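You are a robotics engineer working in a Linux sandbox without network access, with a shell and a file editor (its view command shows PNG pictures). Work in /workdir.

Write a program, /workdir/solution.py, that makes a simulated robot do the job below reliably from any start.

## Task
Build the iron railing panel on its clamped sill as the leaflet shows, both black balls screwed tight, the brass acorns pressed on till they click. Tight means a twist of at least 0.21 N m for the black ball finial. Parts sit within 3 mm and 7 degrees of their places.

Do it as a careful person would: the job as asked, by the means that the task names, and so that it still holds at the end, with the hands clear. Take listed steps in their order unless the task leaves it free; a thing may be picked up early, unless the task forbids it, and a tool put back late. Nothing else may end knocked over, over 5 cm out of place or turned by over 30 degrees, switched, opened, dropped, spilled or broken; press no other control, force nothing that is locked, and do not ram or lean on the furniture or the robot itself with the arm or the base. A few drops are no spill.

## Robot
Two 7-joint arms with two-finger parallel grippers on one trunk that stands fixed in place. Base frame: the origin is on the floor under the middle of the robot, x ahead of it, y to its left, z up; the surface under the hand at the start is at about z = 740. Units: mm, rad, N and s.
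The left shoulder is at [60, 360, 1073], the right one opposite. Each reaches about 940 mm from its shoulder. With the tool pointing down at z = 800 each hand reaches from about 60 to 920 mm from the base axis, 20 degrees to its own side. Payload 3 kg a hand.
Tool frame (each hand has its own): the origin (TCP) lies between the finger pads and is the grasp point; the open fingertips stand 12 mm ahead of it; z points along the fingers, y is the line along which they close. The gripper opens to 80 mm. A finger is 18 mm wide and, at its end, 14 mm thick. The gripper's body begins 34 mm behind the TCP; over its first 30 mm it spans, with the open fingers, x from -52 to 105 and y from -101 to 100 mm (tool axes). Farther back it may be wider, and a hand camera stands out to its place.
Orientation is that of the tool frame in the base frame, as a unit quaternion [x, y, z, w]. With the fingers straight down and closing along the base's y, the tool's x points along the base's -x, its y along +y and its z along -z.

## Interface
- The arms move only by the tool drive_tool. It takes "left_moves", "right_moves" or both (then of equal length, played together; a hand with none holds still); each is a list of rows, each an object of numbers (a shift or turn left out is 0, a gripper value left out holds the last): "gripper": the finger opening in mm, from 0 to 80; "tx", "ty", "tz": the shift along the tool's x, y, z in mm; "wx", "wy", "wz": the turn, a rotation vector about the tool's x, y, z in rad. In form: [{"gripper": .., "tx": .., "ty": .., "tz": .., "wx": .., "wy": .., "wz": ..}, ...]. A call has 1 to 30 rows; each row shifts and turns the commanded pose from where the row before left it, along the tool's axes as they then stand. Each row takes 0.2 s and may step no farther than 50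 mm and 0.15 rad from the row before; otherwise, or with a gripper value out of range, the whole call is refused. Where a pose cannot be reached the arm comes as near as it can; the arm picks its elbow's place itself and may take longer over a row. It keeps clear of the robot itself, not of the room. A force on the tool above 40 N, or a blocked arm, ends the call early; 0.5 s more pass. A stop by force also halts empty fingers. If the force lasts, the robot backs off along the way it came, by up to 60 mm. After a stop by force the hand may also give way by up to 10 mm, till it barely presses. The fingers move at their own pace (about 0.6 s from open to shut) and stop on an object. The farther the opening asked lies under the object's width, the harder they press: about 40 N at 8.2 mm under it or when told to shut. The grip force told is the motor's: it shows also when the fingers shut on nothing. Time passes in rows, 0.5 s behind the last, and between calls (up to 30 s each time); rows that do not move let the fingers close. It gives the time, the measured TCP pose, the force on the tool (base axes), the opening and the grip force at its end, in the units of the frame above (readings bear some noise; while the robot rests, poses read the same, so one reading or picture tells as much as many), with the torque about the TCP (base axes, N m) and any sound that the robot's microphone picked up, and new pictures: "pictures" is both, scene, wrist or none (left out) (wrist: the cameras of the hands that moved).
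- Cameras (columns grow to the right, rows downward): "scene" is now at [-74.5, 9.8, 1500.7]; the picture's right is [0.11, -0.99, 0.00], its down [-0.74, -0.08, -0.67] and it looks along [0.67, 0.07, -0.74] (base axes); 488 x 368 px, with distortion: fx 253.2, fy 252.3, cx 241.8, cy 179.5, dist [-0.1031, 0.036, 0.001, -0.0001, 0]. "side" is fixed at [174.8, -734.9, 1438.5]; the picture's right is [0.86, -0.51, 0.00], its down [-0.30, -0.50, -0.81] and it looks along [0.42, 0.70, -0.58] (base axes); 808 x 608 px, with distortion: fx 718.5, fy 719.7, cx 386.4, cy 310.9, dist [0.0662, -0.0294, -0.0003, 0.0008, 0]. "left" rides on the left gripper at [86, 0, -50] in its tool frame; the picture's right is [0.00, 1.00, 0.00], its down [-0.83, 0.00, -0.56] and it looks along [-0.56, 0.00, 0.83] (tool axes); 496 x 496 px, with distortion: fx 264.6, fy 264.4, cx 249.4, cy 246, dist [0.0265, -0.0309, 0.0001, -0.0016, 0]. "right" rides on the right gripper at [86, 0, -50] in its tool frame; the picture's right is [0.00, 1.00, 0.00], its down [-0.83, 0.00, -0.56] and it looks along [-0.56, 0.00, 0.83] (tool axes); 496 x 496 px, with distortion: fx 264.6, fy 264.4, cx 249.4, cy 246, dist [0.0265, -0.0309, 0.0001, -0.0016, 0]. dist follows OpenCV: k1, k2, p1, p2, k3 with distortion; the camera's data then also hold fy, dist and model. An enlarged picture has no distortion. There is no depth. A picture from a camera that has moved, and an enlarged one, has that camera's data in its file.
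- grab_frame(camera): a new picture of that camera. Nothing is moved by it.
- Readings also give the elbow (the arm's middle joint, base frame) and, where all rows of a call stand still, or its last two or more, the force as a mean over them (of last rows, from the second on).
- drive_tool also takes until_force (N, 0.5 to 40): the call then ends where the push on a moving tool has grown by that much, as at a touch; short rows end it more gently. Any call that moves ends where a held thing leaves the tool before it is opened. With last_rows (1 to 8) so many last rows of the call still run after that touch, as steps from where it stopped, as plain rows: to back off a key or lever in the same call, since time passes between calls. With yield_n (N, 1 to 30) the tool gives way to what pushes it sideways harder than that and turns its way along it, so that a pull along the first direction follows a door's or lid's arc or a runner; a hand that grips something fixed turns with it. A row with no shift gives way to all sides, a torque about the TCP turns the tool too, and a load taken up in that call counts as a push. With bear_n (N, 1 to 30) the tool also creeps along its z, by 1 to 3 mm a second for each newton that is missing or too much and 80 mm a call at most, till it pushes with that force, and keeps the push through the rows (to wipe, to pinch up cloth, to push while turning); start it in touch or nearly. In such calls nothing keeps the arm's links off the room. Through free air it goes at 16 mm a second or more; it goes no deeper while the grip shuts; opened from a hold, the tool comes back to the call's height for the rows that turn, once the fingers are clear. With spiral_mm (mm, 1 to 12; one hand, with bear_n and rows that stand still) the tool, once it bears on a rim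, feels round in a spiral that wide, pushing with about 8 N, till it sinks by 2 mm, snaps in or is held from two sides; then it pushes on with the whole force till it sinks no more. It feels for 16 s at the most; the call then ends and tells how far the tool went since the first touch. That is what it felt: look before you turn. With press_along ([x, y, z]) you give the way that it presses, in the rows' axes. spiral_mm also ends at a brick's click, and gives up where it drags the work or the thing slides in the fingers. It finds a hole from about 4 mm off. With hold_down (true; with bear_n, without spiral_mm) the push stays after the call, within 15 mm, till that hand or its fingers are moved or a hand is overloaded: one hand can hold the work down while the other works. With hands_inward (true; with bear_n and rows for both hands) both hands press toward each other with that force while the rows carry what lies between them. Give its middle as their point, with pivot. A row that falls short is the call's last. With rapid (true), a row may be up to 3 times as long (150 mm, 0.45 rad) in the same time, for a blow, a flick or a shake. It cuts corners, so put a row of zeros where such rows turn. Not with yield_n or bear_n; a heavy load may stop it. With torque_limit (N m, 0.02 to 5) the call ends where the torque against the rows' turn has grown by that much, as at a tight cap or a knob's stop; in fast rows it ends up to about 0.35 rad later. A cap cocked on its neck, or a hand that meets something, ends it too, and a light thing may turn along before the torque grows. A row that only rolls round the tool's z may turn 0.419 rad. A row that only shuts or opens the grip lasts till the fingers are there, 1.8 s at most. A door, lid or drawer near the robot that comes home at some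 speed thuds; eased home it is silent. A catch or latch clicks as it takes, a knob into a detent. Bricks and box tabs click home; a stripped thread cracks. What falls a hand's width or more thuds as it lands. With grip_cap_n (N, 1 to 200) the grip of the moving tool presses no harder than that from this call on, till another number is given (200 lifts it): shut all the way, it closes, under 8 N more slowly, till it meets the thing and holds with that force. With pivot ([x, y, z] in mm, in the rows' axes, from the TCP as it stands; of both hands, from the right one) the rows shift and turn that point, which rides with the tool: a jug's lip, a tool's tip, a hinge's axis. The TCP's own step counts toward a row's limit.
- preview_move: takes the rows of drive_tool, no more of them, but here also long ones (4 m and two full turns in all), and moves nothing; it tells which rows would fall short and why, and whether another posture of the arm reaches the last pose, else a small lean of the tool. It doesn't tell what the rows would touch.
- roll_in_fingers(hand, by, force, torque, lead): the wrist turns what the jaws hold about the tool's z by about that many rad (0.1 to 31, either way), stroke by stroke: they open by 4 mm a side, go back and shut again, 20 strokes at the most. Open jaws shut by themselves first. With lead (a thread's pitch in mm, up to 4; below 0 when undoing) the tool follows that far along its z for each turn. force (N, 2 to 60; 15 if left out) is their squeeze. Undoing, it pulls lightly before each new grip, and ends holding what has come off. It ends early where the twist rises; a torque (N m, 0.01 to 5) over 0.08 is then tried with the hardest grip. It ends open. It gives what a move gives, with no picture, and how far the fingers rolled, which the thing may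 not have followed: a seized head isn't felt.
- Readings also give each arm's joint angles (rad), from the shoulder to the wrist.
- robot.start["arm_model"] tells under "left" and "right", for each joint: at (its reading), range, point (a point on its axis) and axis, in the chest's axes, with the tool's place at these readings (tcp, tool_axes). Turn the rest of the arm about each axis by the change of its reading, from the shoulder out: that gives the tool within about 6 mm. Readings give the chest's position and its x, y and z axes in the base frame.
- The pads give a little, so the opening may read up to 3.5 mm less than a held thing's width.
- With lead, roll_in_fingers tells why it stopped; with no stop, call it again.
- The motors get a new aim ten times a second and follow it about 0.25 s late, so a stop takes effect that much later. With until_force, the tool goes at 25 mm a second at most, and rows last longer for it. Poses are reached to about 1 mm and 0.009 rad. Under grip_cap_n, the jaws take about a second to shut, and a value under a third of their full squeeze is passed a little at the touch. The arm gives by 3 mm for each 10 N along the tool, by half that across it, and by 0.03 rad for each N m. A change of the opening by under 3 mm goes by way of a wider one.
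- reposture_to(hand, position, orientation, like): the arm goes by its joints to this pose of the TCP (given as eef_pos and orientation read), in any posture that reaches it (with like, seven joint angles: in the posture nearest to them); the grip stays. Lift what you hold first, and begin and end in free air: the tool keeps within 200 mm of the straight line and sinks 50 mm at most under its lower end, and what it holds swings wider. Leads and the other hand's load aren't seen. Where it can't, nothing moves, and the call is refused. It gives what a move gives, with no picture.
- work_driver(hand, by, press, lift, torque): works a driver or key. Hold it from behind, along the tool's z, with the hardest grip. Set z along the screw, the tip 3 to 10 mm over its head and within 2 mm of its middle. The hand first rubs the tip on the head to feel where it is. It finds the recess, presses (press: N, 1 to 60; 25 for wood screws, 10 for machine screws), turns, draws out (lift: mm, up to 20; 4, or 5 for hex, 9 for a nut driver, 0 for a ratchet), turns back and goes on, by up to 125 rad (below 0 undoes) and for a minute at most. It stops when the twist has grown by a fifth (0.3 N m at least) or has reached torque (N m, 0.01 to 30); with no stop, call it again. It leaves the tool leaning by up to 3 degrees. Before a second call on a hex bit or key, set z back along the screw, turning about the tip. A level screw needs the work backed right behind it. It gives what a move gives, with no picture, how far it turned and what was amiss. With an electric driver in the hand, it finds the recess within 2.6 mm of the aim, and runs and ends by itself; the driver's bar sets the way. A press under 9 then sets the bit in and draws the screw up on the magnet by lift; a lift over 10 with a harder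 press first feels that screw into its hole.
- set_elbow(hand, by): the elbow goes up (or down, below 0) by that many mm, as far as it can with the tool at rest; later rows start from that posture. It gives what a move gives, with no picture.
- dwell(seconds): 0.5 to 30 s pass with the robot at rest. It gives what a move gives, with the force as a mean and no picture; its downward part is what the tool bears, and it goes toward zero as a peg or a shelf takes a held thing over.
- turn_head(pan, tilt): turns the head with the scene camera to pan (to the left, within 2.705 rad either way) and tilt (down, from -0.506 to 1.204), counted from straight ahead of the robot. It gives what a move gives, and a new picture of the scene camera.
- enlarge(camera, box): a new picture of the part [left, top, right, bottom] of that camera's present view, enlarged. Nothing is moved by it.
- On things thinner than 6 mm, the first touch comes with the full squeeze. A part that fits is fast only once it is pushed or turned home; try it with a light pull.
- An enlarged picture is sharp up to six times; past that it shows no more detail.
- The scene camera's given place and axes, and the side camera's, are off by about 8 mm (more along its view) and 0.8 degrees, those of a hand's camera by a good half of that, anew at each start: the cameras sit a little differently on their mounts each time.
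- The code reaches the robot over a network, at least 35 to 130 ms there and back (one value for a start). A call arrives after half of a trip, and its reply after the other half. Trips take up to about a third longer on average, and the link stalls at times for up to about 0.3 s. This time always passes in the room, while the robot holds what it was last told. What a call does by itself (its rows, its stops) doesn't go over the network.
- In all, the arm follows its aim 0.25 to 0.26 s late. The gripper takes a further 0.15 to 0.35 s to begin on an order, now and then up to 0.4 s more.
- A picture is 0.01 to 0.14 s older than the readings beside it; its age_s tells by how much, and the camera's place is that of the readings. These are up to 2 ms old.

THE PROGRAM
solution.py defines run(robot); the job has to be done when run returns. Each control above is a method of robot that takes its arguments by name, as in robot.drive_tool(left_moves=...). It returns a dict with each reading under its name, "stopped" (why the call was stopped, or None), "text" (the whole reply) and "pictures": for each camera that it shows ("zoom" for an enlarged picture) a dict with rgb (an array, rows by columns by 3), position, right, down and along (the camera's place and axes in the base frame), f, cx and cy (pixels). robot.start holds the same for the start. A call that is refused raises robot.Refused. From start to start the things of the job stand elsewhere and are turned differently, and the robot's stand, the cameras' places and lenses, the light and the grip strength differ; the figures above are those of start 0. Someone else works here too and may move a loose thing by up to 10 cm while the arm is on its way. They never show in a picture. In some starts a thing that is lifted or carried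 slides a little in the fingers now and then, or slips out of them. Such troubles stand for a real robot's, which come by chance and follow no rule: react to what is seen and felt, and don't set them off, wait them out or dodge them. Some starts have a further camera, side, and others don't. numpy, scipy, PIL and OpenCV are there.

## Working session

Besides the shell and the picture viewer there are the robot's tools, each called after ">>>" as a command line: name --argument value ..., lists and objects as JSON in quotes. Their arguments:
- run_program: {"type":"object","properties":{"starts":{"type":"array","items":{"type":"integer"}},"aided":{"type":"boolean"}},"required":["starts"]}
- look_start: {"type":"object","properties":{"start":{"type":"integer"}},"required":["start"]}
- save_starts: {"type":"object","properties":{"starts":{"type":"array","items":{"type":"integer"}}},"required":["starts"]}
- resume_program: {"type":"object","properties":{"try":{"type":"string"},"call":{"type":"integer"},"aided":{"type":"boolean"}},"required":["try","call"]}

Start 0 reads:
time_s: 0.0
left_eef_pos: [484.2, 254.2, 1065.7]
left_orientation: [0.0, 1.0, 0.0, 0.0]
left_wrist_force: [-0.1, 0.1, -0.1]
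left_wrist_torque: [0.01, 0.01, 0.01]
left_finger_gap: 80.0
left_finger_force: 0.0
left_joint angles: [0.106, -0.328, 0.131, 2.435, 0.049, 1.033, 0.206]
left_elbow: [32.4, 351.9, 1398.2]
right_eef_pos: [518.1, -142.5, 1028.1]
right_orientation: [0.0, 1.0, 0.0, 0.0]
right_wrist_force: [0.7, 0.1, 0.1]
right_wrist_torque: [0.0, 0.0, 0.0]
right_finger_gap: 80.1
right_finger_force: 0.1
right_joint angles: [0.36, -0.072, 0.084, 2.271, 0.007, 0.942, 0.438]
right_elbow: [112.0, -331.4, 1394.5]
chest position: [-0.2, -0.0, 1073.0]
chest axes: [[1.0, -0.0002, 0.0], [0.0002, 1.0, 0.0], [0.0, 0.0, 1.0]]
head pan, tilt: [0.11, 0.834]
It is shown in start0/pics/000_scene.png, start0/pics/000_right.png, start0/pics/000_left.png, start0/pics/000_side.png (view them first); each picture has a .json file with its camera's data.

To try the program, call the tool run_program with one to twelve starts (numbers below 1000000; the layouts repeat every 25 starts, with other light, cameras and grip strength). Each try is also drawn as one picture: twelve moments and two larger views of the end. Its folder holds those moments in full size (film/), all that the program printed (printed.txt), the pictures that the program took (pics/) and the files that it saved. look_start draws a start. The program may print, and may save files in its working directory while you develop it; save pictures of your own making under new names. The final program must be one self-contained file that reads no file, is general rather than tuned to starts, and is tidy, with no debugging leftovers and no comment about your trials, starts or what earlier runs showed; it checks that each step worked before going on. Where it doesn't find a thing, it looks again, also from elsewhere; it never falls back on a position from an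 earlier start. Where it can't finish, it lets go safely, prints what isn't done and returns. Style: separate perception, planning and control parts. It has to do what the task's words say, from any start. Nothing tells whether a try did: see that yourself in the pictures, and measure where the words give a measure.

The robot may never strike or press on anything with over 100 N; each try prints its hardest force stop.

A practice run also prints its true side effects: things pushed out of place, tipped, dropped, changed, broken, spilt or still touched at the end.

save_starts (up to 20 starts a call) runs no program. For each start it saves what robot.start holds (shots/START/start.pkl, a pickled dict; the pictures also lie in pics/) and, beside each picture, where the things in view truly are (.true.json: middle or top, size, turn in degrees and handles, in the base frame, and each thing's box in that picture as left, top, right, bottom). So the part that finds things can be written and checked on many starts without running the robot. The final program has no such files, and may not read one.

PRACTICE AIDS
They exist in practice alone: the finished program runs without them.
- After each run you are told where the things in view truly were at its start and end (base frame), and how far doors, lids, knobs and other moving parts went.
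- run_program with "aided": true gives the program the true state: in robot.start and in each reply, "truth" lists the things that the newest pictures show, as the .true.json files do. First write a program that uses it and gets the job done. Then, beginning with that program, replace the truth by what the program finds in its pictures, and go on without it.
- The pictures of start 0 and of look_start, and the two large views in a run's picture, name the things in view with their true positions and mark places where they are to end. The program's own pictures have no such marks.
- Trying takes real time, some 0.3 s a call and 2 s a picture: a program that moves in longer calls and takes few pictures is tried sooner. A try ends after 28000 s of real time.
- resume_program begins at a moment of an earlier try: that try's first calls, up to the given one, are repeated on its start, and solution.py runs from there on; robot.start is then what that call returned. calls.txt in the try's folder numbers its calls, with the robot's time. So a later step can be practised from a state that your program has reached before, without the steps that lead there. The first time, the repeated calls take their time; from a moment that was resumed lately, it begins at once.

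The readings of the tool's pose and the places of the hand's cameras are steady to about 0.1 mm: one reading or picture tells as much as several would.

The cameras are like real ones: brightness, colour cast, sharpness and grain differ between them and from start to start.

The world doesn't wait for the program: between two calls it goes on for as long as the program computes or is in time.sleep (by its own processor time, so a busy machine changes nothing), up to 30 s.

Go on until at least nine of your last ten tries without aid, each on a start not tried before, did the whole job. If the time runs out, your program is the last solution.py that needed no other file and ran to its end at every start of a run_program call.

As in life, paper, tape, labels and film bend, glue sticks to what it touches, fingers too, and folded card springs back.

```bash
cd /workdir; ls -laR . | head -50; cat start0/pics/*.json; nproc; free -g; python3 --version
```

```text
.:
total 16
drwxr-xr-x  4 agent agent 4096 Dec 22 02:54 .
drwxr-xr-x 22 root  root  4096 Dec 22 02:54 ..
drwxr-xr-x  2 agent agent 4096 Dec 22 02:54 pics
drwxr-xr-x  3 agent agent 4096 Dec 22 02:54 start0

./pics:
total 8
drwxr-xr-x 2 agent agent 4096 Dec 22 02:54 .
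drwxr-xr-x 4 agent agent 4096 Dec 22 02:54 ..

./start0:
total 12
drwxr-xr-x 3 agent agent 4096 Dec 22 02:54 .
drwxr-xr-x 4 agent agent 4096 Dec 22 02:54 ..
drwxr-xr-x 2 agent agent 4096 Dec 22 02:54 pics

./start0/pics:
total 1544
drwxr-xr-x 2 agent agent   4096 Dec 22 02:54 .
drwxr-xr-x 3 agent agent   4096 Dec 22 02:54 ..
-rw-r--r-- 1 agent agent    273 Jan  1  1970 000_left.json
-rw-r--r-- 1 agent agent 310823 Jan  1  1970 000_left.png
-rw-r--r-- 1 agent agent    274 Jan  1  1970 000_right.json
-rw-r--r-- 1 agent agent 310284 Jan  1  1970 000_right.png
-rw-r--r-- 1 agent agent    271 Jan  1  1970 000_scene.json
-rw-r--r-- 1 agent agent 264690 Jan  1  1970 000_scene.png
-rw-r--r-- 1 agent agent    276 Jan  1  1970 000_side.json
-rw-r--r-- 1 agent agent 665007 Jan  1  1970 000_side.png
{"position": [398.4, 254.0, 1115.8], "right": [0.0015, 1.0, -0.0002], "down": [0.8268, -0.0011, 0.5625], "along": [0.5625, -0.0011, -0.8268], "f": 264.6, "cx": 249.4, "cy": 246.0, "fy": 264.4, "dist": [0.0265, -0.0309, 0.0001, -0.0016, 0], "model": "radial", "age_s": 0.12}{"position": [431.0, -143.3, 1078.7], "right": [0.0014, 1.0, -0.0002], "down": [0.8269, -0.001, 0.5623], "along": [0.5623, -0.0009, -0.8269], "f": 264.6, "cx": 249.4, "cy": 246.0, "fy": 264.4, "dist": [0.0265, -0.0309, 0.0001, -0.0016, 0], "model": "radial", "age_s": 0.139}{"position": [-74.5, 9.8, 1500.7], "right": [0.1099, -0.9939, 0.0], "down": [-0.7367, -0.0814, -0.6713], "along": [0.6672, 0.0737, -0.7412], "f": 253.2, "cx": 241.8, "cy": 179.5, "fy": 252.3, "dist": [-0.1031, 0.036, 0.001, -0.0001, 0], "model": "radial", "age_s": 0.109}{"position": [174.8, -734.9, 1438.5], "right": [0.8591, -0.5118, 0.0], "down": [-0.2969, -0.4984, -0.8145], "along": [0.4169, 0.6998, -0.5801], "f": 718.5, "cx": 386.4, "cy": 310.9, "fy":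 719.7, "dist": [0.0662, -0.0294, -0.0003, 0.0008, 0], "model": "radial", "age_s": 0.118}2
               total        used        free      shared  buff/cache   available
Mem:               3           0           3           0           0           3
Swap:              0           0           0
Python 3.13.15
```

View /workdir/start0/pics/000_scene.png

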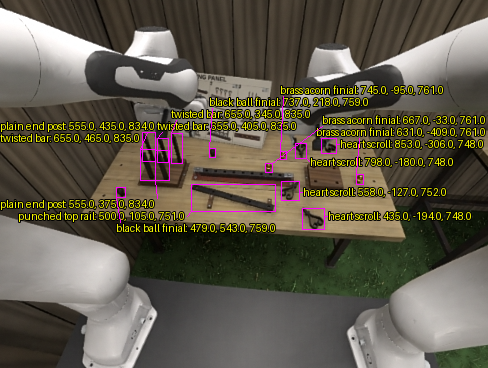

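View /workdir/start0/pics/000_side.png

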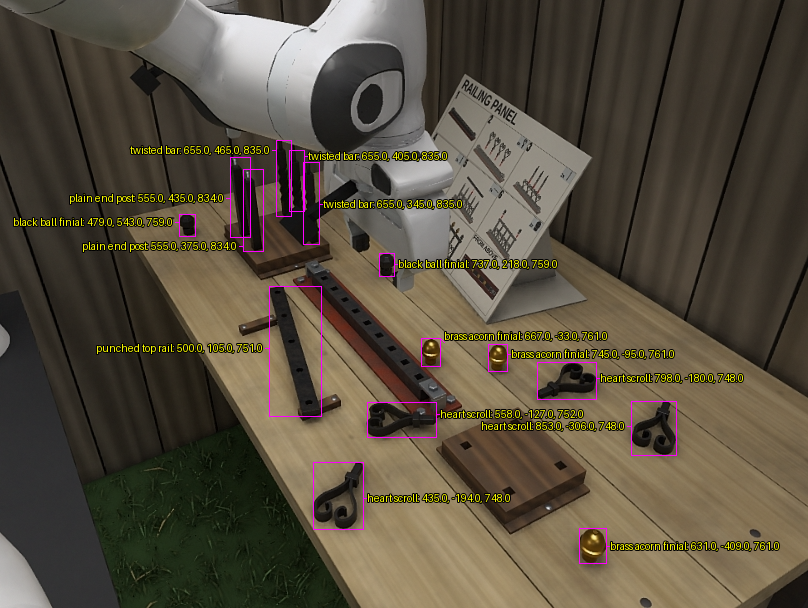

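View /workdir/start0/pics/000_left.png

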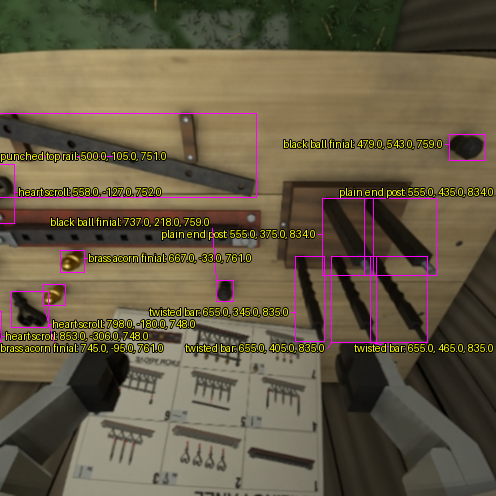

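View /workdir/start0/pics/000_right.png

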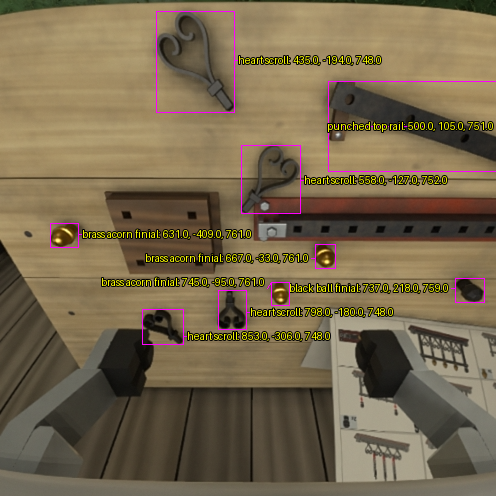

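>>> save_starts --starts '[0,1,2,3,4,5,6,7,8,9,10,11]'

```text
shots/0: start.pkl, pics/000_scene.true.json, pics/000_right.true.json, pics/000_left.true.json, pics/000_side.true.json
shots/1: start.pkl, pics/000_scene.true.json, pics/000_right.true.json, pics/000_left.true.json, pics/000_side.true.json
shots/2: start.pkl, pics/000_scene.true.json, pics/000_right.true.json, pics/000_left.true.json, pics/000_side.true.json
shots/3: start.pkl, pics/000_scene.true.json, pics/000_right.true.json, pics/000_left.true.json, pics/000_side.true.json
shots/4: start.pkl, pics/000_scene.true.json, pics/000_right.true.json, pics/000_left.true.json, pics/000_side.true.json
shots/5: start.pkl, pics/000_scene.true.json, pics/000_right.true.json, pics/000_left.true.json, pics/000_side.true.json
shots/6: start.pkl, pics/000_scene.true.json, pics/000_right.true.json, pics/000_left.true.json, pics/000_side.true.json
shots/7: start.pkl, pics/000_scene.true.json, pics/000_right.true.json, pics/000_left.true.json, pics/000_side.true.json
shots/8: start.pkl, pics/000_scene.true.json, pics/000_right.true.json, pics/000_left.true.json, pics/000_side.true.json
shots/9: start.pkl, pics/000_scene.true.json, pics/000_right.true.json, pics/000_left.true.json, pics/000_side.true.json
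shots/10: start.pkl, pics/000_scene.true.json, pics/000_right.true.json, pics/000_left.true.json, pics/000_side.true.json
shots/11: start.pkl, pics/000_scene.true.json, pics/000_right.true.json, pics/000_left.true.json, pics/000_side.true.json
```

```bash
cd /workdir; ls -R . | head -40; cat shots/0/pics/*side.true.json
```

```text
.:
pics
shots
start0

./pics:

./shots:
0
1
10
11
2
3
4
5
6
7
8
9

./shots/0:
pics
start.pkl

./shots/0/pics:
000_left.json
000_left.png
000_left.true.json
000_right.json
000_right.png
000_right.true.json
000_scene.json
000_scene.png
000_scene.true.json
000_side.json
000_side.png
000_side.true.json

./shots/1:
{"time_s": 0.0, "things": [{"name": "twisted bar", "centre": [655.0, 465.0, 835.0], "size": [18.0, 18.0, 178.0], "yaw": -90.0, "tilt": 0, "foot_top_z": [746.0, 924.0], "box": [276, 140, 291, 216]}, {"name": "twisted bar", "centre": [655.0, 405.0, 835.0], "size": [18.0, 18.0, 178.0], "yaw": -90.0, "tilt": 0, "foot_top_z": [746.0, 924.0], "box": [289, 150, 304, 211]}, {"name": "twisted bar", "centre": [655.0, 345.0, 835.0], "size": [18.0, 18.0, 178.0], "yaw": -90.0, "tilt": 0, "foot_top_z": [746.0, 924.0], "box": [303, 162, 319, 244]}, {"name": "plain end post", "centre": [555.0, 435.0, 834.0], "size": [16.0, 16.0, 176.0], "yaw": -90.0, "tilt": 0, "foot_top_z": [746.0, 922.0], "box": [230, 157, 250, 237]}, {"name": "plain end post", "centre": [555.0, 375.0, 834.0], "size": [16.0, 16.0, 176.0], "yaw": -90.0, "tilt": 0, "foot_top_z": [746.0, 922.0], "box": [243, 169, 263, 251]}, {"name": "heart scroll", "centre": [853.0, -306.0, 748.0], "size": [52.0, 16.0, 93.0], "yaw": -61.0, "tilt": 91, "foot_top_z": [739.0, 756.0], "box": [631, 401, 676, 455]}, {"name": "heart scroll", "centre": [435.0, -194.0, 748.0], "size": [52.0, 16.0, 93.0], "yaw":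 -52.0, "tilt": 91, "foot_top_z": [739.0, 756.0], "box": [313, 462, 363, 529]}, {"name": "heart scroll", "centre": [558.0, -127.0, 752.0], "size": [52.0, 16.0, 93.0], "yaw": -127.0, "tilt": 96, "foot_top_z": [739.0, 765.0], "box": [367, 402, 436, 437]}, {"name": "heart scroll", "centre": [798.0, -180.0, 748.0], "size": [52.0, 16.0, 93.0], "yaw": 91.0, "tilt": 91, "foot_top_z": [739.0, 756.0], "box": [537, 362, 596, 399]}, {"name": "punched top rail", "centre": [500.0, 105.0, 751.0], "size": [336.0, 25.0, 8.0], "yaw": -105.0, "tilt": 2, "foot_top_z": [740.0, 761.0], "box": [269, 286, 321, 416]}, {"name": "black ball finial", "centre": [479.0, 543.0, 759.0], "size": [29.0, 29.0, 38.0], "yaw": 129.0, "tilt": 0, "foot_top_z": [740.0, 778.0], "box": [179, 214, 195, 236]}, {"name": "black ball finial", "centre": [737.0, 218.0, 759.0], "size": [29.0, 29.0, 38.0], "yaw": 40.0, "tilt": 0, "foot_top_z": [740.0, 778.0], "box": [379, 253, 394, 276]}, {"name": "brass acorn finial", "centre": [631.0, -409.0, 761.0], "size": [29.0, 29.0, 43.0], "yaw": -78.0, "tilt": 0, "foot_top_z": [740.0, 783.0], "box": [579, 528, 606, 563]}, {"name": "brass acorn finial", "centre": [667.0, -33.0, 761.0], "size": [29.0, 29.0, 43.0], "yaw": -64.0, "tilt": 0, "foot_top_z": [740.0, 783.0], "box": [421, 338, 440, 366]}, {"name": "brass acorn finial", "centre": [745.0, -95.0, 761.0], "size": [29.0, 29.0, 43.0], "yaw": 165.0, "tilt": 0, "foot_top_z": [740.0, 783.0], "box": [488, 344, 507, 371]}]}
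```

```bash
cd /workdir; cat > summ.py <<'E'
import json,glob,pickle,sys
for s in map(int,sys.argv[1:]):
    seen={}
    for f in glob.glob(f'shots/{s}/pics/*.true.json'):
        for t in json.load(open(f))['things']:
            seen[(t['name'],tuple(t.get('centre',t.get('top'))))]=t
    st=pickle.load(open(f'shots/{s}/start.pkl','rb'))
    print('== start',s,list(st['pictures']), st['left_eef_pos'],st['right_eef_pos'])
    import itertools
    for n,g in itertools.groupby(sorted(seen),key=lambda k:k[0]):
        print('  ',n,' | '.join('%d,%d,%d y%d t%d'%(*k[1],seen[k]['yaw'],seen[k]['tilt']) for k in g), set(tuple(t['size']) for k,t in seen.items() if k[0]==n))
E
python3 summ.py 1 2 3 4 5; python3 -c "
import pickle
st=pickle.load(open('shots/0/start.pkl','rb'))
for k,v in st.items():
    if k=='pictures': print(k,{c:{a:(b if a!='rgb' else b.shape) for a,b in p.items()} for c,p in list(v.items())[:1]})
    elif k=='text': print(k,len(v))
    else: print(k,v)
"; pip list 2>/dev/null
```

```text
== start 1 ['scene', 'right', 'left', 'side'] [498.1, 271.7, 1079.3] [493.6, -196.5, 999.1]
   black ball finial 482,76,759 y63 t0 | 664,307,759 y161 t0 {(29.0, 29.0, 38.0)}
   brass acorn finial 384,-363,761 y114 t0 | 470,-284,761 y-86 t0 | 474,-392,761 y159 t0 {(29.0, 29.0, 43.0)}
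   heart scroll 520,-63,753 y-149 t95 | 521,-180,753 y-24 t94 | 632,-60,750 y-119 t86 | 753,-276,748 y120 t91 {(52.0, 16.0, 93.0)}
   leaflet 817,37,873 y-86 t0 {(420.0, 193.0, 265.0)}
   plain end post 505,275,834 y-90 t0 | 505,335,834 y-90 t0 {(16.0, 16.0, 176.0)}
   punched top rail 400,-69,756 y-97 t0 {(336.0, 25.0, 8.0)}
   twisted bar 605,245,835 y-90 t0 | 605,305,835 y-90 t0 | 605,365,835 y-90 t0 {(18.0, 18.0, 178.0)}
== start 2 ['scene', 'right', 'left', 'side'] [600.2, 243.9, 1044.3] [616.3, -220.9, 1025.6]
   black ball finial 575,125,759 y-103 t0 | 672,244,759 y-176 t0 {(29.0, 29.0, 38.0)}
   brass acorn finial 477,-250,761 y172 t0 | 605,-234,761 y132 t0 | 777,-279,761 y38 t0 {(29.0, 29.0, 43.0)}
   heart scroll 320,-437,748 y14 t91 | 405,-374,748 y-2 t91 | 471,-42,753 y-150 t95 | 658,-86,748 y-3 t91 {(52.0, 16.0, 93.0)}
   leaflet 830,-8,873 y-94 t0 {(420.0, 193.0, 265.0)}
   plain end post 455,275,834 y-90 t0 | 455,335,834 y-90 t0 {(16.0, 16.0, 176.0)}
   punched top rail 355,-27,756 y-94 t0 {(336.0, 25.0, 8.0)}
   twisted bar 555,245,835 y-90 t0 | 555,305,835 y-90 t0 | 555,365,835 y-90 t0 {(18.0, 18.0, 178.0)}
== start 3 ['scene', 'right', 'left', 'side'] [547.5, 281.4, 1090.1] [479.0, -77.0, 999.4]
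   black ball finial 366,282,759 y-106 t0 | 739,404,759 y18 t0 {(29.0, 29.0, 38.0)}
   brass acorn finial 415,-260,761 y-47 t0 | 482,-187,761 y-158 t0 | 662,-261,761 y98 t0 {(29.0, 29.0, 43.0)}
   heart scroll 352,-65,748 y-90 t92 | 439,-391,748 y96 t91 | 520,-29,760 y64 t78 | 841,-280,748 y-3 t91 {(52.0, 16.0, 93.0)}
   leaflet 843,56,873 y-95 t0 {(420.0, 193.0, 265.0)}
   plain end post 505,375,834 y-90 t0 | 505,435,834 y-90 t0 {(16.0, 16.0, 176.0)}
   punched top rail 462,56,752 y-100 t3 {(336.0, 25.0, 8.0)}
   twisted bar 605,345,835 y-90 t0 | 605,405,835 y-90 t0 | 605,465,835 y-90 t0 {(18.0, 18.0, 178.0)}
== start 4 ['scene', 'right', 'left', 'side'] [577.3, 288.6, 1007.2] [517.3, -137.9, 1029.0]
   black ball finial 404,333,759 y57 t0 | 645,51,759 y-9 t0 {(29.0, 29.0, 38.0)}
   brass acorn finial 432,-517,761 y-34 t0 | 473,-448,761 y-5 t0 | 517,-28,761 y-33 t0 {(29.0, 29.0, 43.0)}
   heart scroll 371,-271,748 y-177 t91 | 471,-354,748 y-129 t91 | 528,-223,767 y68 t116 | 683,-308,748 y9 t91 {(52.0, 16.0, 93.0)}
   leaflet 862,-161,873 y-91 t0 {(420.0, 193.0, 265.0)}
   plain end post 505,225,834 y-90 t0 | 505,285,834 y-90 t0 {(16.0, 16.0, 176.0)}
   punched top rail 406,2,755 y-94 t4 {(336.0, 25.0, 8.0)}
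   twisted bar 605,195,835 y-90 t0 | 605,255,835 y-90 t0 | 605,315,835 y-90 t0 {(18.0, 18.0, 178.0)}
== start 5 ['scene', 'right', 'left', 'side'] [515.7, 95.4, 1051.0] [426.1, -293.2, 1005.2]
   black ball finial 365,372,759 y-96 t0 | 550,156,759 y65 t0 {(29.0, 29.0, 38.0)}
   brass acorn finial 387,-300,761 y70 t0 | 396,-542,761 y-165 t0 | 540,-424,761 y-175 t0 {(29.0, 29.0, 43.0)}
   heart scroll 222,-274,748 y162 t91 | 285,-520,748 y-62 t91 | 484,-235,748 y-13 t91 | 493,-136,748 y-178 t91 {(52.0, 16.0, 93.0)}
   leaflet 697,-151,873 y-106 t0 {(420.0, 193.0, 265.0)}
   plain end post 355,225,834 y-90 t0 | 355,285,834 y-90 t0 {(16.0, 16.0, 176.0)}
   punched top rail 327,-84,750 y-85 t31 {(336.0, 25.0, 8.0)}
   twisted bar 455,195,835 y-90 t0 | 455,255,835 y-90 t0 | 455,315,835 y-90 t0 {(18.0, 18.0, 178.0)}
stopped None
text 752
time_s 0.0
left_eef_pos [484.2, 254.2, 1065.7]
left_orientation [0.0, 1.0, 0.0, 0.0]
left_wrist_force [-0.1, 0.1, -0.1]
left_wrist_torque [0.01, 0.01, 0.01]
left_finger_gap 80.0
left_finger_force 0.0
left_joint angles [0.106, -0.328, 0.131, 2.435, 0.049, 1.033, 0.206]
left_elbow [32.4, 351.9, 1398.2]
right_eef_pos [518.1, -142.5, 1028.1]
right_orientation [0.0, 1.0, 0.0, 0.0]
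right_wrist_force [0.7, 0.1, 0.1]
right_wrist_torque [0.0, 0.0, 0.0]
right_finger_gap 80.1
right_finger_force 0.1
right_joint angles [0.36, -0.072, 0.084, 2.271, 0.007, 0.942, 0.438]
right_elbow [112.0, -331.4, 1394.5]
chest position [-0.2, -0.0, 1073.0]
chest axes [[1.0, -0.0002, 0.0], [0.0002, 1.0, 0.0], [0.0, 0.0, 1.0]]
head pan, tilt [0.11, 0.834]
pictures {'scene': {'position': array([ -74.5,    9.8, 1500.7]), 'right': array([ 0.1099, -0.9939,  0.    ]), 'down': array([-0.7367, -0.0814, -0.6713]), 'along': array([ 0.6672,  0.0737, -0.7412]), 'f': 253.2, 'cx': 241.8, 'cy': 179.5, 'fy': 252.3, 'dist': array([-1.031e-01,  3.600e-02,  1.000e-03, -1.000e-04,  0.000e+00]), 'model': 'radial', 'age_s': 0.109, 'rgb': (368, 488, 3)}}
arm_model {'left': {'at': [0.10716, -0.32795, 0.13003, 2.43439, 0.04869, 1.03289, 0.20525], 'range': [[-2.86234, 2.86234], [-1.72788, 1.72788], [-2.86234, 2.86234], [0.10472, 3.03687], [-2.86234, 2.86234], [-0.57596, 3.12414], [-3.64774, 2.07694]], 'point': [[60.0, 360.0, 0.0], [60.0, 360.0, 0.0], [-41.2, 370.9, 299.2], [34.6, 352.0, 325.5], [398.0, 272.1, 199.6], [398.0, 272.1, 199.6], [484.2, 254.2, 92.6]], 'axis': [[0.0, 0.0, -1.0], [0.1069, 0.9943, 0.0], [0.3203, -0.0344, -0.9467], [0.2282, 0.9727, 0.0418], [-0.8408, 0.1752, 0.5122], [0.204, 0.979, 0.0], [-0.0001, 0.0001, 1.0]], 'slides': [False, False, False, False, False, False, False], 'tcp': [484.2, 254.2, -7.4], 'tool_axes': [[-1.0, 0.0002, -0.0001], [0.0002, 1.0, 0.0], [0.0001, -0.0001, -1.0]]}, 'right': {'at': [0.35901, -0.07121, 0.08378, 2.27032, 0.00733, 0.94213, 0.43825], 'range': [[-2.86234, 2.86234], [-1.72788, 1.72788], [-2.86234, 2.86234], [0.10472, 3.03687], [-2.86234, 2.86234], [-0.57596, 3.12414], [-3.64774, 2.07694]], 'point': [[60.0, -360.0, 0.0], [60.0, -360.0, 0.0], [39.0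, -367.9, 315.2], [113.3, -332.6, 321.0], [438.2, -179.7, 162.0], [438.2, -179.7, 162.0], [517.9, -142.4, 55.0]], 'axis': [[0.0, 0.0, 1.0], [-0.3513, 0.9363, 0.0], [-0.0666, -0.025, 0.9975], [-0.4282, 0.9037, -0.0059], [0.7325, 0.3432, -0.588], [-0.4243, 0.9055, 0.0], [0.0, 0.0, -1.0]], 'slides': [False, False, False, False, False, False, False], 'tcp': [517.9, -142.4, -45.0], 'tool_axes': [[-1.0, 0.0002, 0.0], [0.0002, 1.0, 0.0], [0.0, 0.0, -1.0]]}}
```

```bash
cd /workdir; python3 -c "
from PIL import Image
W=Image.new('RGB',(1600,1200*1))
for i,s in enumerate([1,2,3,4]):
    im=Image.open(f'shots/{s}/pics/000_side.png').convert('RGB').resize((800,600))
    W.paste(im,((i%2)*800,(i//2)*600))
W.save('pics/m.png')"
```

```text
(no output)
```

View /workdir/pics/m.png

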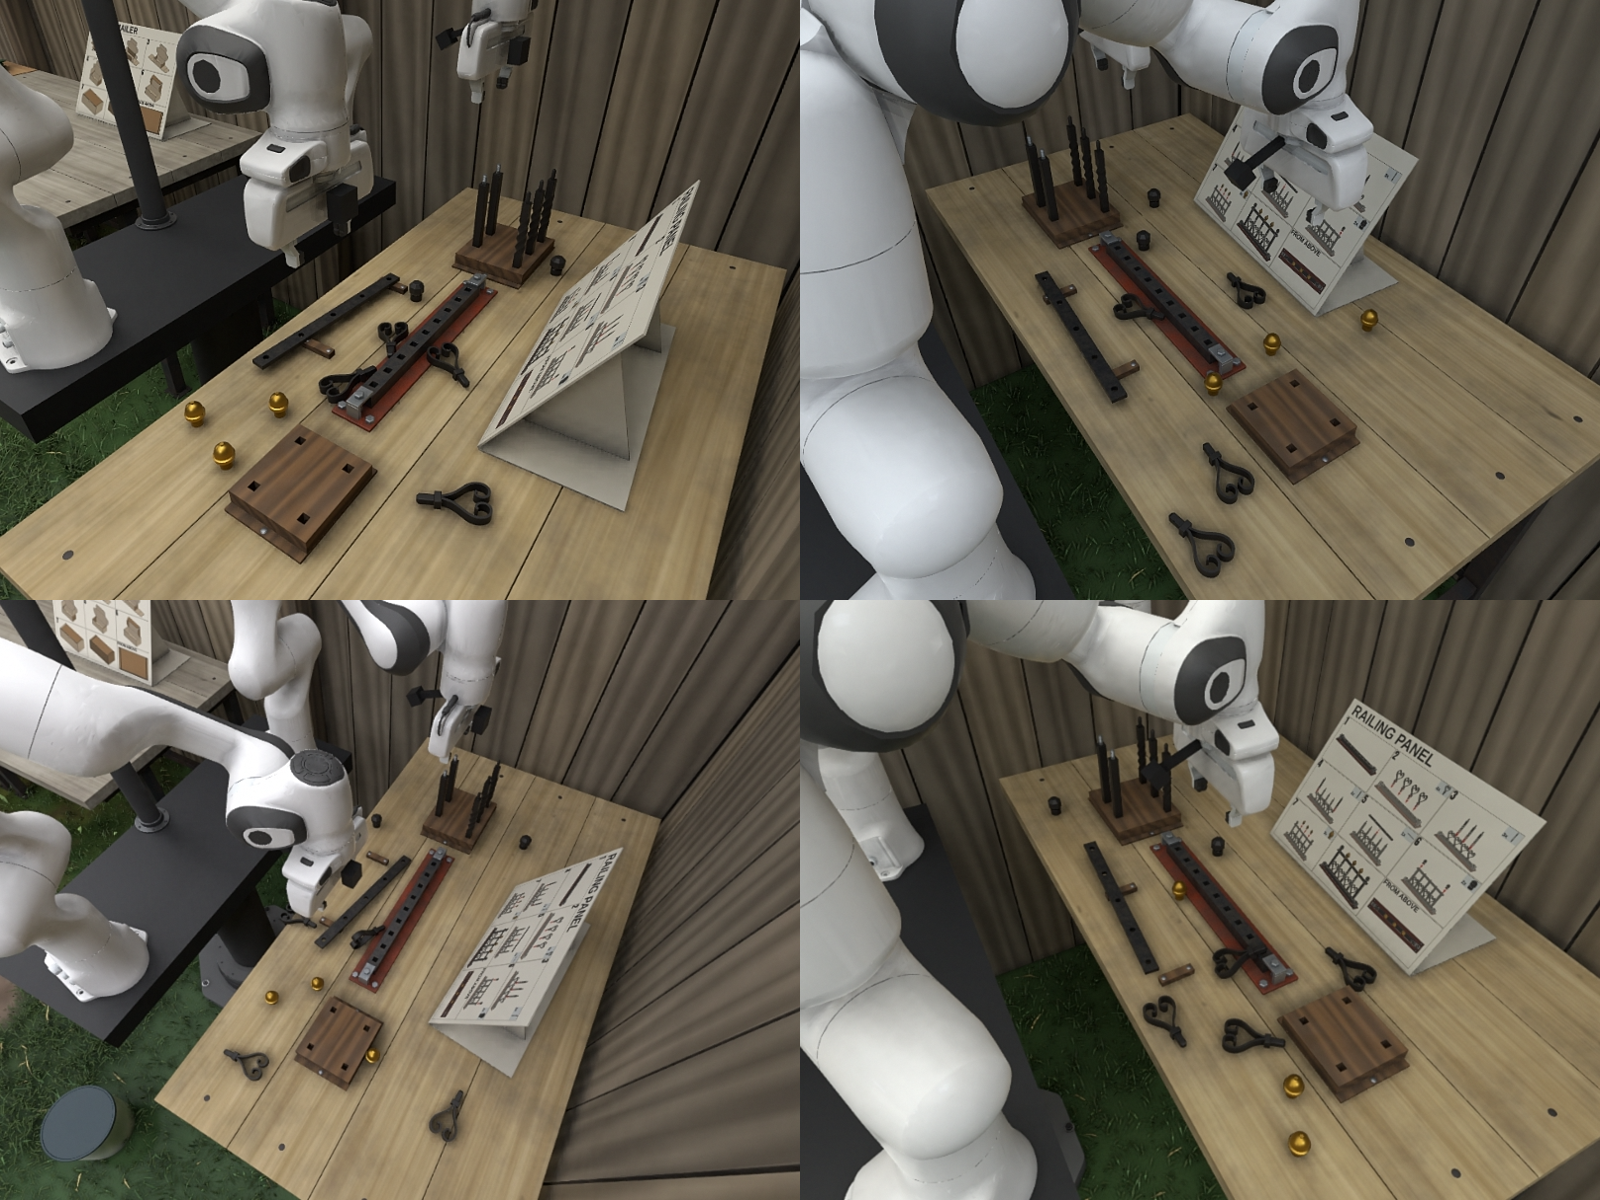

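>>> save_starts --starts '[12,13,14,15,16,17,18,19,20,21,22,23,24]'

```text
shots/12: start.pkl, pics/000_scene.true.json, pics/000_right.true.json, pics/000_left.true.json, pics/000_side.true.json
shots/13: start.pkl, pics/000_scene.true.json, pics/000_right.true.json, pics/000_left.true.json, pics/000_side.true.json
shots/14: start.pkl, pics/000_scene.true.json, pics/000_right.true.json, pics/000_left.true.json, pics/000_side.true.json
shots/15: start.pkl, pics/000_scene.true.json, pics/000_right.true.json, pics/000_left.true.json, pics/000_side.true.json
shots/16: start.pkl, pics/000_scene.true.json, pics/000_right.true.json, pics/000_left.true.json, pics/000_side.true.json
shots/17: start.pkl, pics/000_scene.true.json, pics/000_right.true.json, pics/000_left.true.json, pics/000_side.true.json
shots/18: start.pkl, pics/000_scene.true.json, pics/000_right.true.json, pics/000_left.true.json, pics/000_side.true.json
shots/19: start.pkl, pics/000_scene.true.json, pics/000_right.true.json, pics/000_left.true.json, pics/000_side.true.json
shots/20: start.pkl, pics/000_scene.true.json, pics/000_right.true.json, pics/000_left.true.json, pics/000_side.true.json
shots/21: start.pkl, pics/000_scene.true.json, pics/000_right.true.json, pics/000_left.true.json, pics/000_side.true.json
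shots/22: start.pkl, pics/000_scene.true.json, pics/000_right.true.json, pics/000_left.true.json, pics/000_side.true.json
shots/23: start.pkl, pics/000_scene.true.json, pics/000_right.true.json, pics/000_left.true.json, pics/000_side.true.json
shots/24: start.pkl, pics/000_scene.true.json, pics/000_right.true.json, pics/000_left.true.json, pics/000_side.true.json
```

```bash
cd /workdir; cat > solution.py <<'E'
import numpy as np
from PIL import Image
def run(robot):
    r=robot.enlarge(camera='side',box=[440,60,800,400])
    print(r.keys(), r['text'])
    print({k:(v if k!='rgb' else v.shape) for k,v in r['pictures']['zoom'].items()})
    print(robot.start.get('truth'))
    r=robot.enlarge(camera='side',box=[500,110,660,270])
    r=robot.enlarge(camera='side',box=[600,150,760,310])
    r=robot.enlarge(camera='side',box=[460,200,620,360])
E
```

```text
(no output)
```

>>> run_program --starts '[4]' --aided true

```text
start 4: the program ran to its end; ended at 0 s after 4 calls; force stops 0; side effects: none; picture: runs/003_start4/film.png
truly, at the start (base frame, mm): twisted bar middle [605.0, 315.0, 835.0], turned -90.0 degrees; twisted bar middle [605.0, 255.0, 835.0], turned -90.0 degrees; twisted bar middle [605.0, 195.0, 835.0], turned -90.0 degrees; plain end post middle [505.0, 285.0, 834.0], turned -90.0 degrees; plain end post middle [505.0, 225.0, 834.0], turned -90.0 degrees; heart scroll middle [528.0, -223.0, 767.0], turned 68.0 degrees; heart scroll middle [471.0, -354.0, 748.0], turned -129.0 degrees; heart scroll middle [371.0, -271.0, 748.0], turned -177.0 degrees; heart scroll middle [683.0, -308.0, 748.0], turned 9.0 degrees; punched top rail middle [406.0, 2.0, 755.0], turned -94.0 degrees; black ball finial middle [645.0, 51.0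, 759.0], turned -9.0 degrees; black ball finial middle [404.0, 333.0, 759.0], turned 57.0 degrees; brass acorn finial middle [517.0, -28.0, 761.0], turned -33.0 degrees; brass acorn finial middle [432.0, -517.0, 761.0], turned -34.0 degrees; brass acorn finial middle [473.0, -448.0, 761.0], turned -5.0 degrees; leaflet middle [862.0, -161.0, 873.0], turned -91.0 degrees
truly, at the end (base frame, mm): twisted bar middle [605.0, 315.0, 835.0], turned -90.0 degrees; twisted bar middle [605.0, 255.0, 835.0], turned -90.0 degrees; twisted bar middle [605.0, 195.0, 835.0], turned -90.0 degrees; plain end post middle [505.0, 285.0, 834.0], turned -90.0 degrees; plain end post middle [505.0, 225.0, 834.0], turned -90.0 degrees; heart scroll middle [528.0, -223.0, 767.0], turned 68.0 degrees; heart scroll middle [471.0, -354.0, 748.0], turned -129.0 degrees; heart scroll middle [371.0, -271.0, 748.0], turned -177.0 degrees; heart scroll middle [683.0, -308.0, 748.0], turned 9.0 degrees; punched top rail middle [406.0, 2.0, 755.0], turned -94.0 degrees; black ball finial middle [645.0, 51.0, 759.0], turned -9.0 degrees; black ball finial middle [404.0, 333.0, 759.0], turned 57.0 degrees; brass acorn finial middle [517.0, -28.0, 761.0], turned -33.0 degrees; brass acorn finial middle [432.0, -517.0, 761.0], turned -34.0 degrees; brass acorn finial middle [473.0, -448.0, 761.0], turned -5.0 degrees; leaflet middle [862.0, -161.0, 873.0], turned -91.0 degrees
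-0.4681,  0.    ]), 'down': array([-0.3332, -0.6291, -0.7023]), 'along': array([ 0.3287,  0.6206, -0.7119]), 'f': 1085.8, 'cx': 60.5, 'cy': 448.4, 'age_s': 0.122, 'rgb': (609, 808, 3)}
[{'name': 'twisted bar', 'centre': [605.0, 315.0, 835.0], 'size': [18.0, 18.0, 178.0], 'yaw': -90.0, 'tilt': 0, 'foot_top_z': [746.0, 924.0]}, {'name': 'twisted bar', 'centre': [605.0, 255.0, 835.0], 'size': [18.0, 18.0, 178.0], 'yaw': -90.0, 'tilt': 0, 'foot_top_z': [746.0, 924.0]}, {'name': 'twisted bar', 'centre': [605.0, 195.0, 835.0], 'size': [18.0, 18.0, 178.0], 'yaw': -90.0, 'tilt': 0, 'foot_top_z': [746.0, 924.0]}, {'name': 'plain end post', 'centre': [505.0, 285.0, 834.0], 'size': [16.0, 16.0, 176.0], 'yaw': -90.0, 'tilt': 0, 'foot_top_z': [746.0, 922.0]}, {'name': 'plain end post', 'centre': [505.0, 225.0, 834.0], 'size': [16.0, 16.0, 176.0], 'yaw': -90.0, 'tilt': 0, 'foot_top_z': [746.0, 922.0]}, {'name': 'heart scroll', 'centre': [528.0, -223.0, 767.0], 'size': [52.0, 16.0, 93.0], 'yaw': 68.0, 'tilt': 116, 'foot_top_z': [739.0, 794.0]}, {'name': 'heart scroll', 'centre': [471.0, -354.0, 748.0], 'size': [52.0, 16.0, 93.0], 'yaw': -129.0, 'tilt': 91, 'foot_top_z': [739.0, 756.0]}, {'name': 'heart scroll', 'centre': [371.0, -271.0, 748.0], 'size': [52.0, 16.0, 93.0], 'yaw': -177.0, 'tilt': 91, 'foot_top_z': [739.0, 756.0]}, {'name': 'heart scroll', 'centre': [683.0, -308.0, 748.0], 'size': [52.0, 16.0, 93.0], 'yaw': 9.0, 'tilt': 91, 'foot_top_z': [739.0, 756.0]}, {'name': 'punched top rail', 'centre': [406.0, 2.0, 755.0], 'size': [336.0, 25.0, 8.0], 'yaw': -94.0, 'tilt': 4, 'foot_top_z': [740.0, 769.0]}, {'name': 'black ball finial', 'centre': [645.0, 51.0, 759.0], 'size': [29.0, 29.0, 38.0], 'yaw': -9.0, 'tilt': 0, 'foot_top_z': [740.0, 778.0]}, {'name': 'black ball finial', 'centre':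 [404.0, 333.0, 759.0], 'size': [29.0, 29.0, 38.0], 'yaw': 57.0, 'tilt': 0, 'foot_top_z': [740.0, 778.0]}, {'name': 'brass acorn finial', 'centre': [517.0, -28.0, 761.0], 'size': [29.0, 29.0, 43.0], 'yaw': -33.0, 'tilt': 0, 'foot_top_z': [740.0, 783.0]}, {'name': 'brass acorn finial', 'centre': [432.0, -517.0, 761.0], 'size': [29.0, 29.0, 43.0], 'yaw': -34.0, 'tilt': 0, 'foot_top_z': [740.0, 783.0]}, {'name': 'brass acorn finial', 'centre': [473.0, -448.0, 761.0], 'size': [29.0, 29.0, 43.0], 'yaw': -5.0, 'tilt': 0, 'foot_top_z': [740.0, 783.0]}, {'name': 'leaflet', 'centre': [862.0, -161.0, 873.0], 'size': [420.0, 193.0, 265.0], 'yaw': -91.0, 'tilt': 0, 'foot_top_z': [740.0, 1005.0]}]
```

```bash
cd /workdir; ls -R runs/003_start4; cat runs/003_start4/calls.txt; python3 summ.py 6 7 8 9 10 11 12 13 14 15 16 17 18 19 20 21 22 23 24 | grep -v -e leaflet -e twisted | sed 's/{.*//' | cut -c1-130 | grep -e == -e heart -e rail -e plain
```

```text
runs/003_start4:
calls.txt
film
film.png
pics
printed.txt
solution.py

runs/003_start4/film:
00_0s.png
01_0s.png
02_0s.png
03_0s.png
04_0s.png
05_0s.png
06_0s.png
07_0s.png
08_0s.png
09_0s.png
10_0s.png
11_0s.png

runs/003_start4/pics:
000_left.json
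000_left.png
000_right.json
000_right.png
000_scene.json
000_scene.png
000_side.json
000_side.png
001_zoom.json
001_zoom.png
002_zoom.json
002_zoom.png
003_zoom.json
003_zoom.png
004_zoom.json
004_zoom.png
1 0.1 s enlarge
2 0.2 s enlarge
3 0.3 s enlarge
4 0.4 s enlarge
== start 6 ['scene', 'right', 'left', 'side'] [487.2, 287.7, 1089.8] [496.2, -132.0, 1086.2]
   heart scroll 459,-482,748 y53 t91 | 472,-214,748 y-100 t91 | 480,-388,748 y138 t91 | 499,-10,748 y-8 t91 
   plain end post 505,325,834 y-90 t0 | 505,385,834 y-90 t0 
   punched top rail 425,20,756 y-90 t0 
== start 7 ['scene', 'right', 'left', 'side'] [499.6, 183.2, 1093.2] [528.2, -193.7, 1041.6]
   heart scroll 389,-412,748 y131 t91 | 506,-129,750 y141 t86 | 551,-528,748 y-55 t91 | 699,-193,748 y-151 t91 
   plain end post 505,275,834 y-90 t0 | 505,335,834 y-90 t0 
   punched top rail 425,-30,756 y-90 t0 
== start 8 ['scene', 'right', 'left', 'side'] [478.1, 248.5, 1032.6] [597.8, -263.6, 1085.4]
   heart scroll 408,-397,748 y-178 t91 | 574,-435,757 y-110 t73 | 629,19,750 y-47 t86 | 730,-400,748 y-60 t91 
   plain end post 505,325,834 y-90 t0 | 505,385,834 y-90 t0 
   punched top rail 441,-26,756 y-99 t0 
== start 9 ['scene', 'right', 'left', 'side'] [615.3, 285.1, 1051.2] [516.6, -207.2, 1072.5]
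   heart scroll 265,-238,748 y92 t91 | 430,-199,756 y-12 t91 | 471,-281,765 y11 t61 | 513,-24,752 y19 t93 
   plain end post 405,275,834 y-90 t0 | 405,335,834 y-90 t0 
   punched top rail 322,82,756 y-86 t0 
== start 10 ['scene', 'right', 'left', 'side'] [576.0, 288.2, 1056.3] [582.0, -200.9, 1006.4]
   heart scroll 313,-283,748 y-51 t91 | 332,35,748 y-5 t91 | 422,-281,748 y-12 t91 | 576,-108,750 y-127 t85 
   plain end post 455,325,834 y-90 t0 | 455,385,834 y-90 t0 
   punched top rail 412,51,753 y-93 t25 
== start 11 ['scene', 'right', 'left', 'side'] [458.9, 297.8, 1074.6] [660.4, -159.6, 1097.0]
   heart scroll 467,-276,748 y-167 t91 | 490,-464,748 y-160 t91 | 696,-122,748 y-78 t91 | 702,-230,748 y67 t91 
   plain end post 505,325,834 y-90 t0 | 505,385,834 y-90 t0 
   punched top rail 468,27,744 y-90 t0 
== start 12 ['scene', 'right', 'left', 'side'] [569.7, 401.6, 1047.2] [620.9, -185.3, 1019.7]
   heart scroll 400,-121,748 y94 t91 | 483,-447,748 y-59 t91 | 677,-24,750 y-99 t85 | 796,-248,748 y20 t91 
   plain end post 555,375,834 y-90 t0 | 555,435,834 y-90 t0 
   punched top rail 477,178,756 y-91 t0 
== start 13 ['scene', 'right', 'left', 'side'] [505.2, 153.6, 1037.2] [508.4, -186.0, 1037.5]
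   heart scroll 393,-437,748 y-27 t91 | 490,-142,754 y140 t82 | 508,-200,750 y6 t88 | 616,-175,750 y178 t88 
   plain end post 505,225,834 y-90 t0 | 505,285,834 y-90 t0 
   punched top rail 432,-82,756 y-85 t0 
== start 14 ['scene', 'right', 'left', 'side'] [256.3, 597.3, 1098.1] [616.2, -182.3, 1001.1]
   heart scroll 520,-258,748 y173 t91 | 568,-96,752 y-163 t93 | 676,-150,748 y176 t91 | 741,35,748 y-64 t91 
   plain end post 555,325,834 y-90 t0 | 555,385,834 y-90 t0 
   punched top rail 446,53,752 y-97 t3 
== start 15 ['scene', 'right', 'left', 'side'] [597.3, 193.6, 1022.4] [654.9, -244.6, 1011.9]
   heart scroll 433,-294,748 y151 t91 | 499,-479,749 y123 t89 | 618,-32,748 y-19 t91 | 671,-186,748 y-179 t91 
   plain end post 455,275,834 y-90 t0 | 455,335,834 y-90 t0 
   punched top rail 392,-28,756 y-91 t0 
== start 16 ['scene', 'right', 'left', 'side'] [258.7, 595.5, 1096.3] [528.0, -131.5, 1065.0]
   heart scroll 485,-390,748 y-73 t91 | 536,-67,753 y115 t80 | 594,-485,748 y-17 t91 | 772,-233,748 y142 t91 
   plain end post 555,325,834 y-90 t0 | 555,385,834 y-90 t0 
   punched top rail 474,20,756 y-91 t0 
== start 17 ['scene', 'right', 'left', 'side'] [479.8, 285.7, 1021.4] [531.3, -96.9, 1073.4]
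   heart scroll 335,-401,748 y-150 t91 | 373,-277,748 y37 t91 | 378,-14,748 y-170 t91 | 534,132,750 y-54 t86 
   plain end post 405,375,834 y-90 t0 | 405,435,834 y-90 t0 
   punched top rail 302,62,756 y-88 t0 
== start 18 ['scene', 'right', 'left', 'side'] [482.6, 297.4, 1044.6] [409.2, -33.7, 1068.5]
   heart scroll 485,-335,748 y56 t91 | 666,1,748 y16 t91 | 709,-362,748 y-53 t91 | 732,-175,748 y-53 t91 
   plain end post 505,425,834 y-90 t0 | 505,485,834 y-90 t0 
   punched top rail 476,162,744 y-85 t0 
== start 19 ['scene', 'right', 'left', 'side'] [516.6, 187.0, 1068.9] [636.3, -224.1, 1076.8]
   heart scroll 427,-470,748 y22 t91 | 431,-423,748 y50 t91 | 730,-462,748 y157 t91 | 765,-334,748 y-103 t91 
   plain end post 505,275,834 y-90 t0 | 505,335,834 y-90 t0 
   punched top rail 479,-116,744 y-93 t0 
== start 20 ['scene', 'right', 'left', 'side'] [632.0, 264.3, 1083.3] [565.9, -199.3, 1018.6]
   heart scroll 364,-203,748 y171 t91 | 453,-419,748 y-87 t91 | 507,-197,750 y34 t86 | 765,-410,748 y-80 t91 
   plain end post 505,225,834 y-90 t0 | 505,285,834 y-90 t0 
   punched top rail 425,-80,756 y-90 t0 
== start 21 ['scene', 'right', 'left', 'side'] [253.8, 599.1, 1097.5] [646.8, -242.4, 1036.9]
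   heart scroll 371,-228,748 y-23 t91 | 455,-26,750 y4 t89 | 555,-89,755 y23 t92 | 570,81,750 y176 t88 
   plain end post 455,375,834 y-90 t0 | 455,435,834 y-90 t0 
   punched top rail 386,39,756 y-88 t0 
== start 22 ['scene', 'right', 'left', 'side'] [589.2, 113.0, 1060.3] [443.8, -309.0, 1056.6]
   heart scroll 339,-592,748 y-128 t91 | 409,-286,750 y180 t88 | 534,-610,748 y-146 t91 | 575,-242,748 y-110 t91 
   plain end post 405,175,834 y-90 t0 | 405,235,834 y-90 t0 
   punched top rail 298,-96,756 y-93 t0 
== start 23 ['scene', 'right', 'left', 'side'] [613.1, 254.6, 1002.1] [489.2, -213.8, 1001.5]
   heart scroll 458,-231,748 y-63 t91 | 510,-501,748 y-9 t91 | 517,-430,752 y140 t85 | 791,-201,748 y143 t91 
   plain end post 505,325,834 y-90 t0 | 505,385,834 y-90 t0 
   punched top rail 469,19,744 y-90 t0 
== start 24 ['scene', 'right', 'left', 'side'] [488.5, 268.5, 1025.0] [460.0, -230.6, 1048.3]
   heart scroll 313,-196,748 y-176 t91 | 373,-395,748 y13 t91 | 386,-593,748 y152 t91 | 649,-108,748 y-171 t91 
   plain end post 455,225,834 y-90 t0 | 455,285,834 y-90 t0 
   punched top rail 382,-115,756 y-93 t0 
```

```bash
cd /workdir; python3 -c "
from PIL import Image
W=Image.new('RGB',(1400,1400))
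for i in range(4):
    im=Image.open(f'runs/003_start4/pics/00{i+1}_zoom.png').convert('RGB'); print(im.size); im.thumbnail((700,700))
    W.paste(im,((i%2)*700,(i//2)*700))
W.save('pics/m.png')"
```

```text
(808, 609)
(808, 609)
(808, 609)
(808, 609)
```

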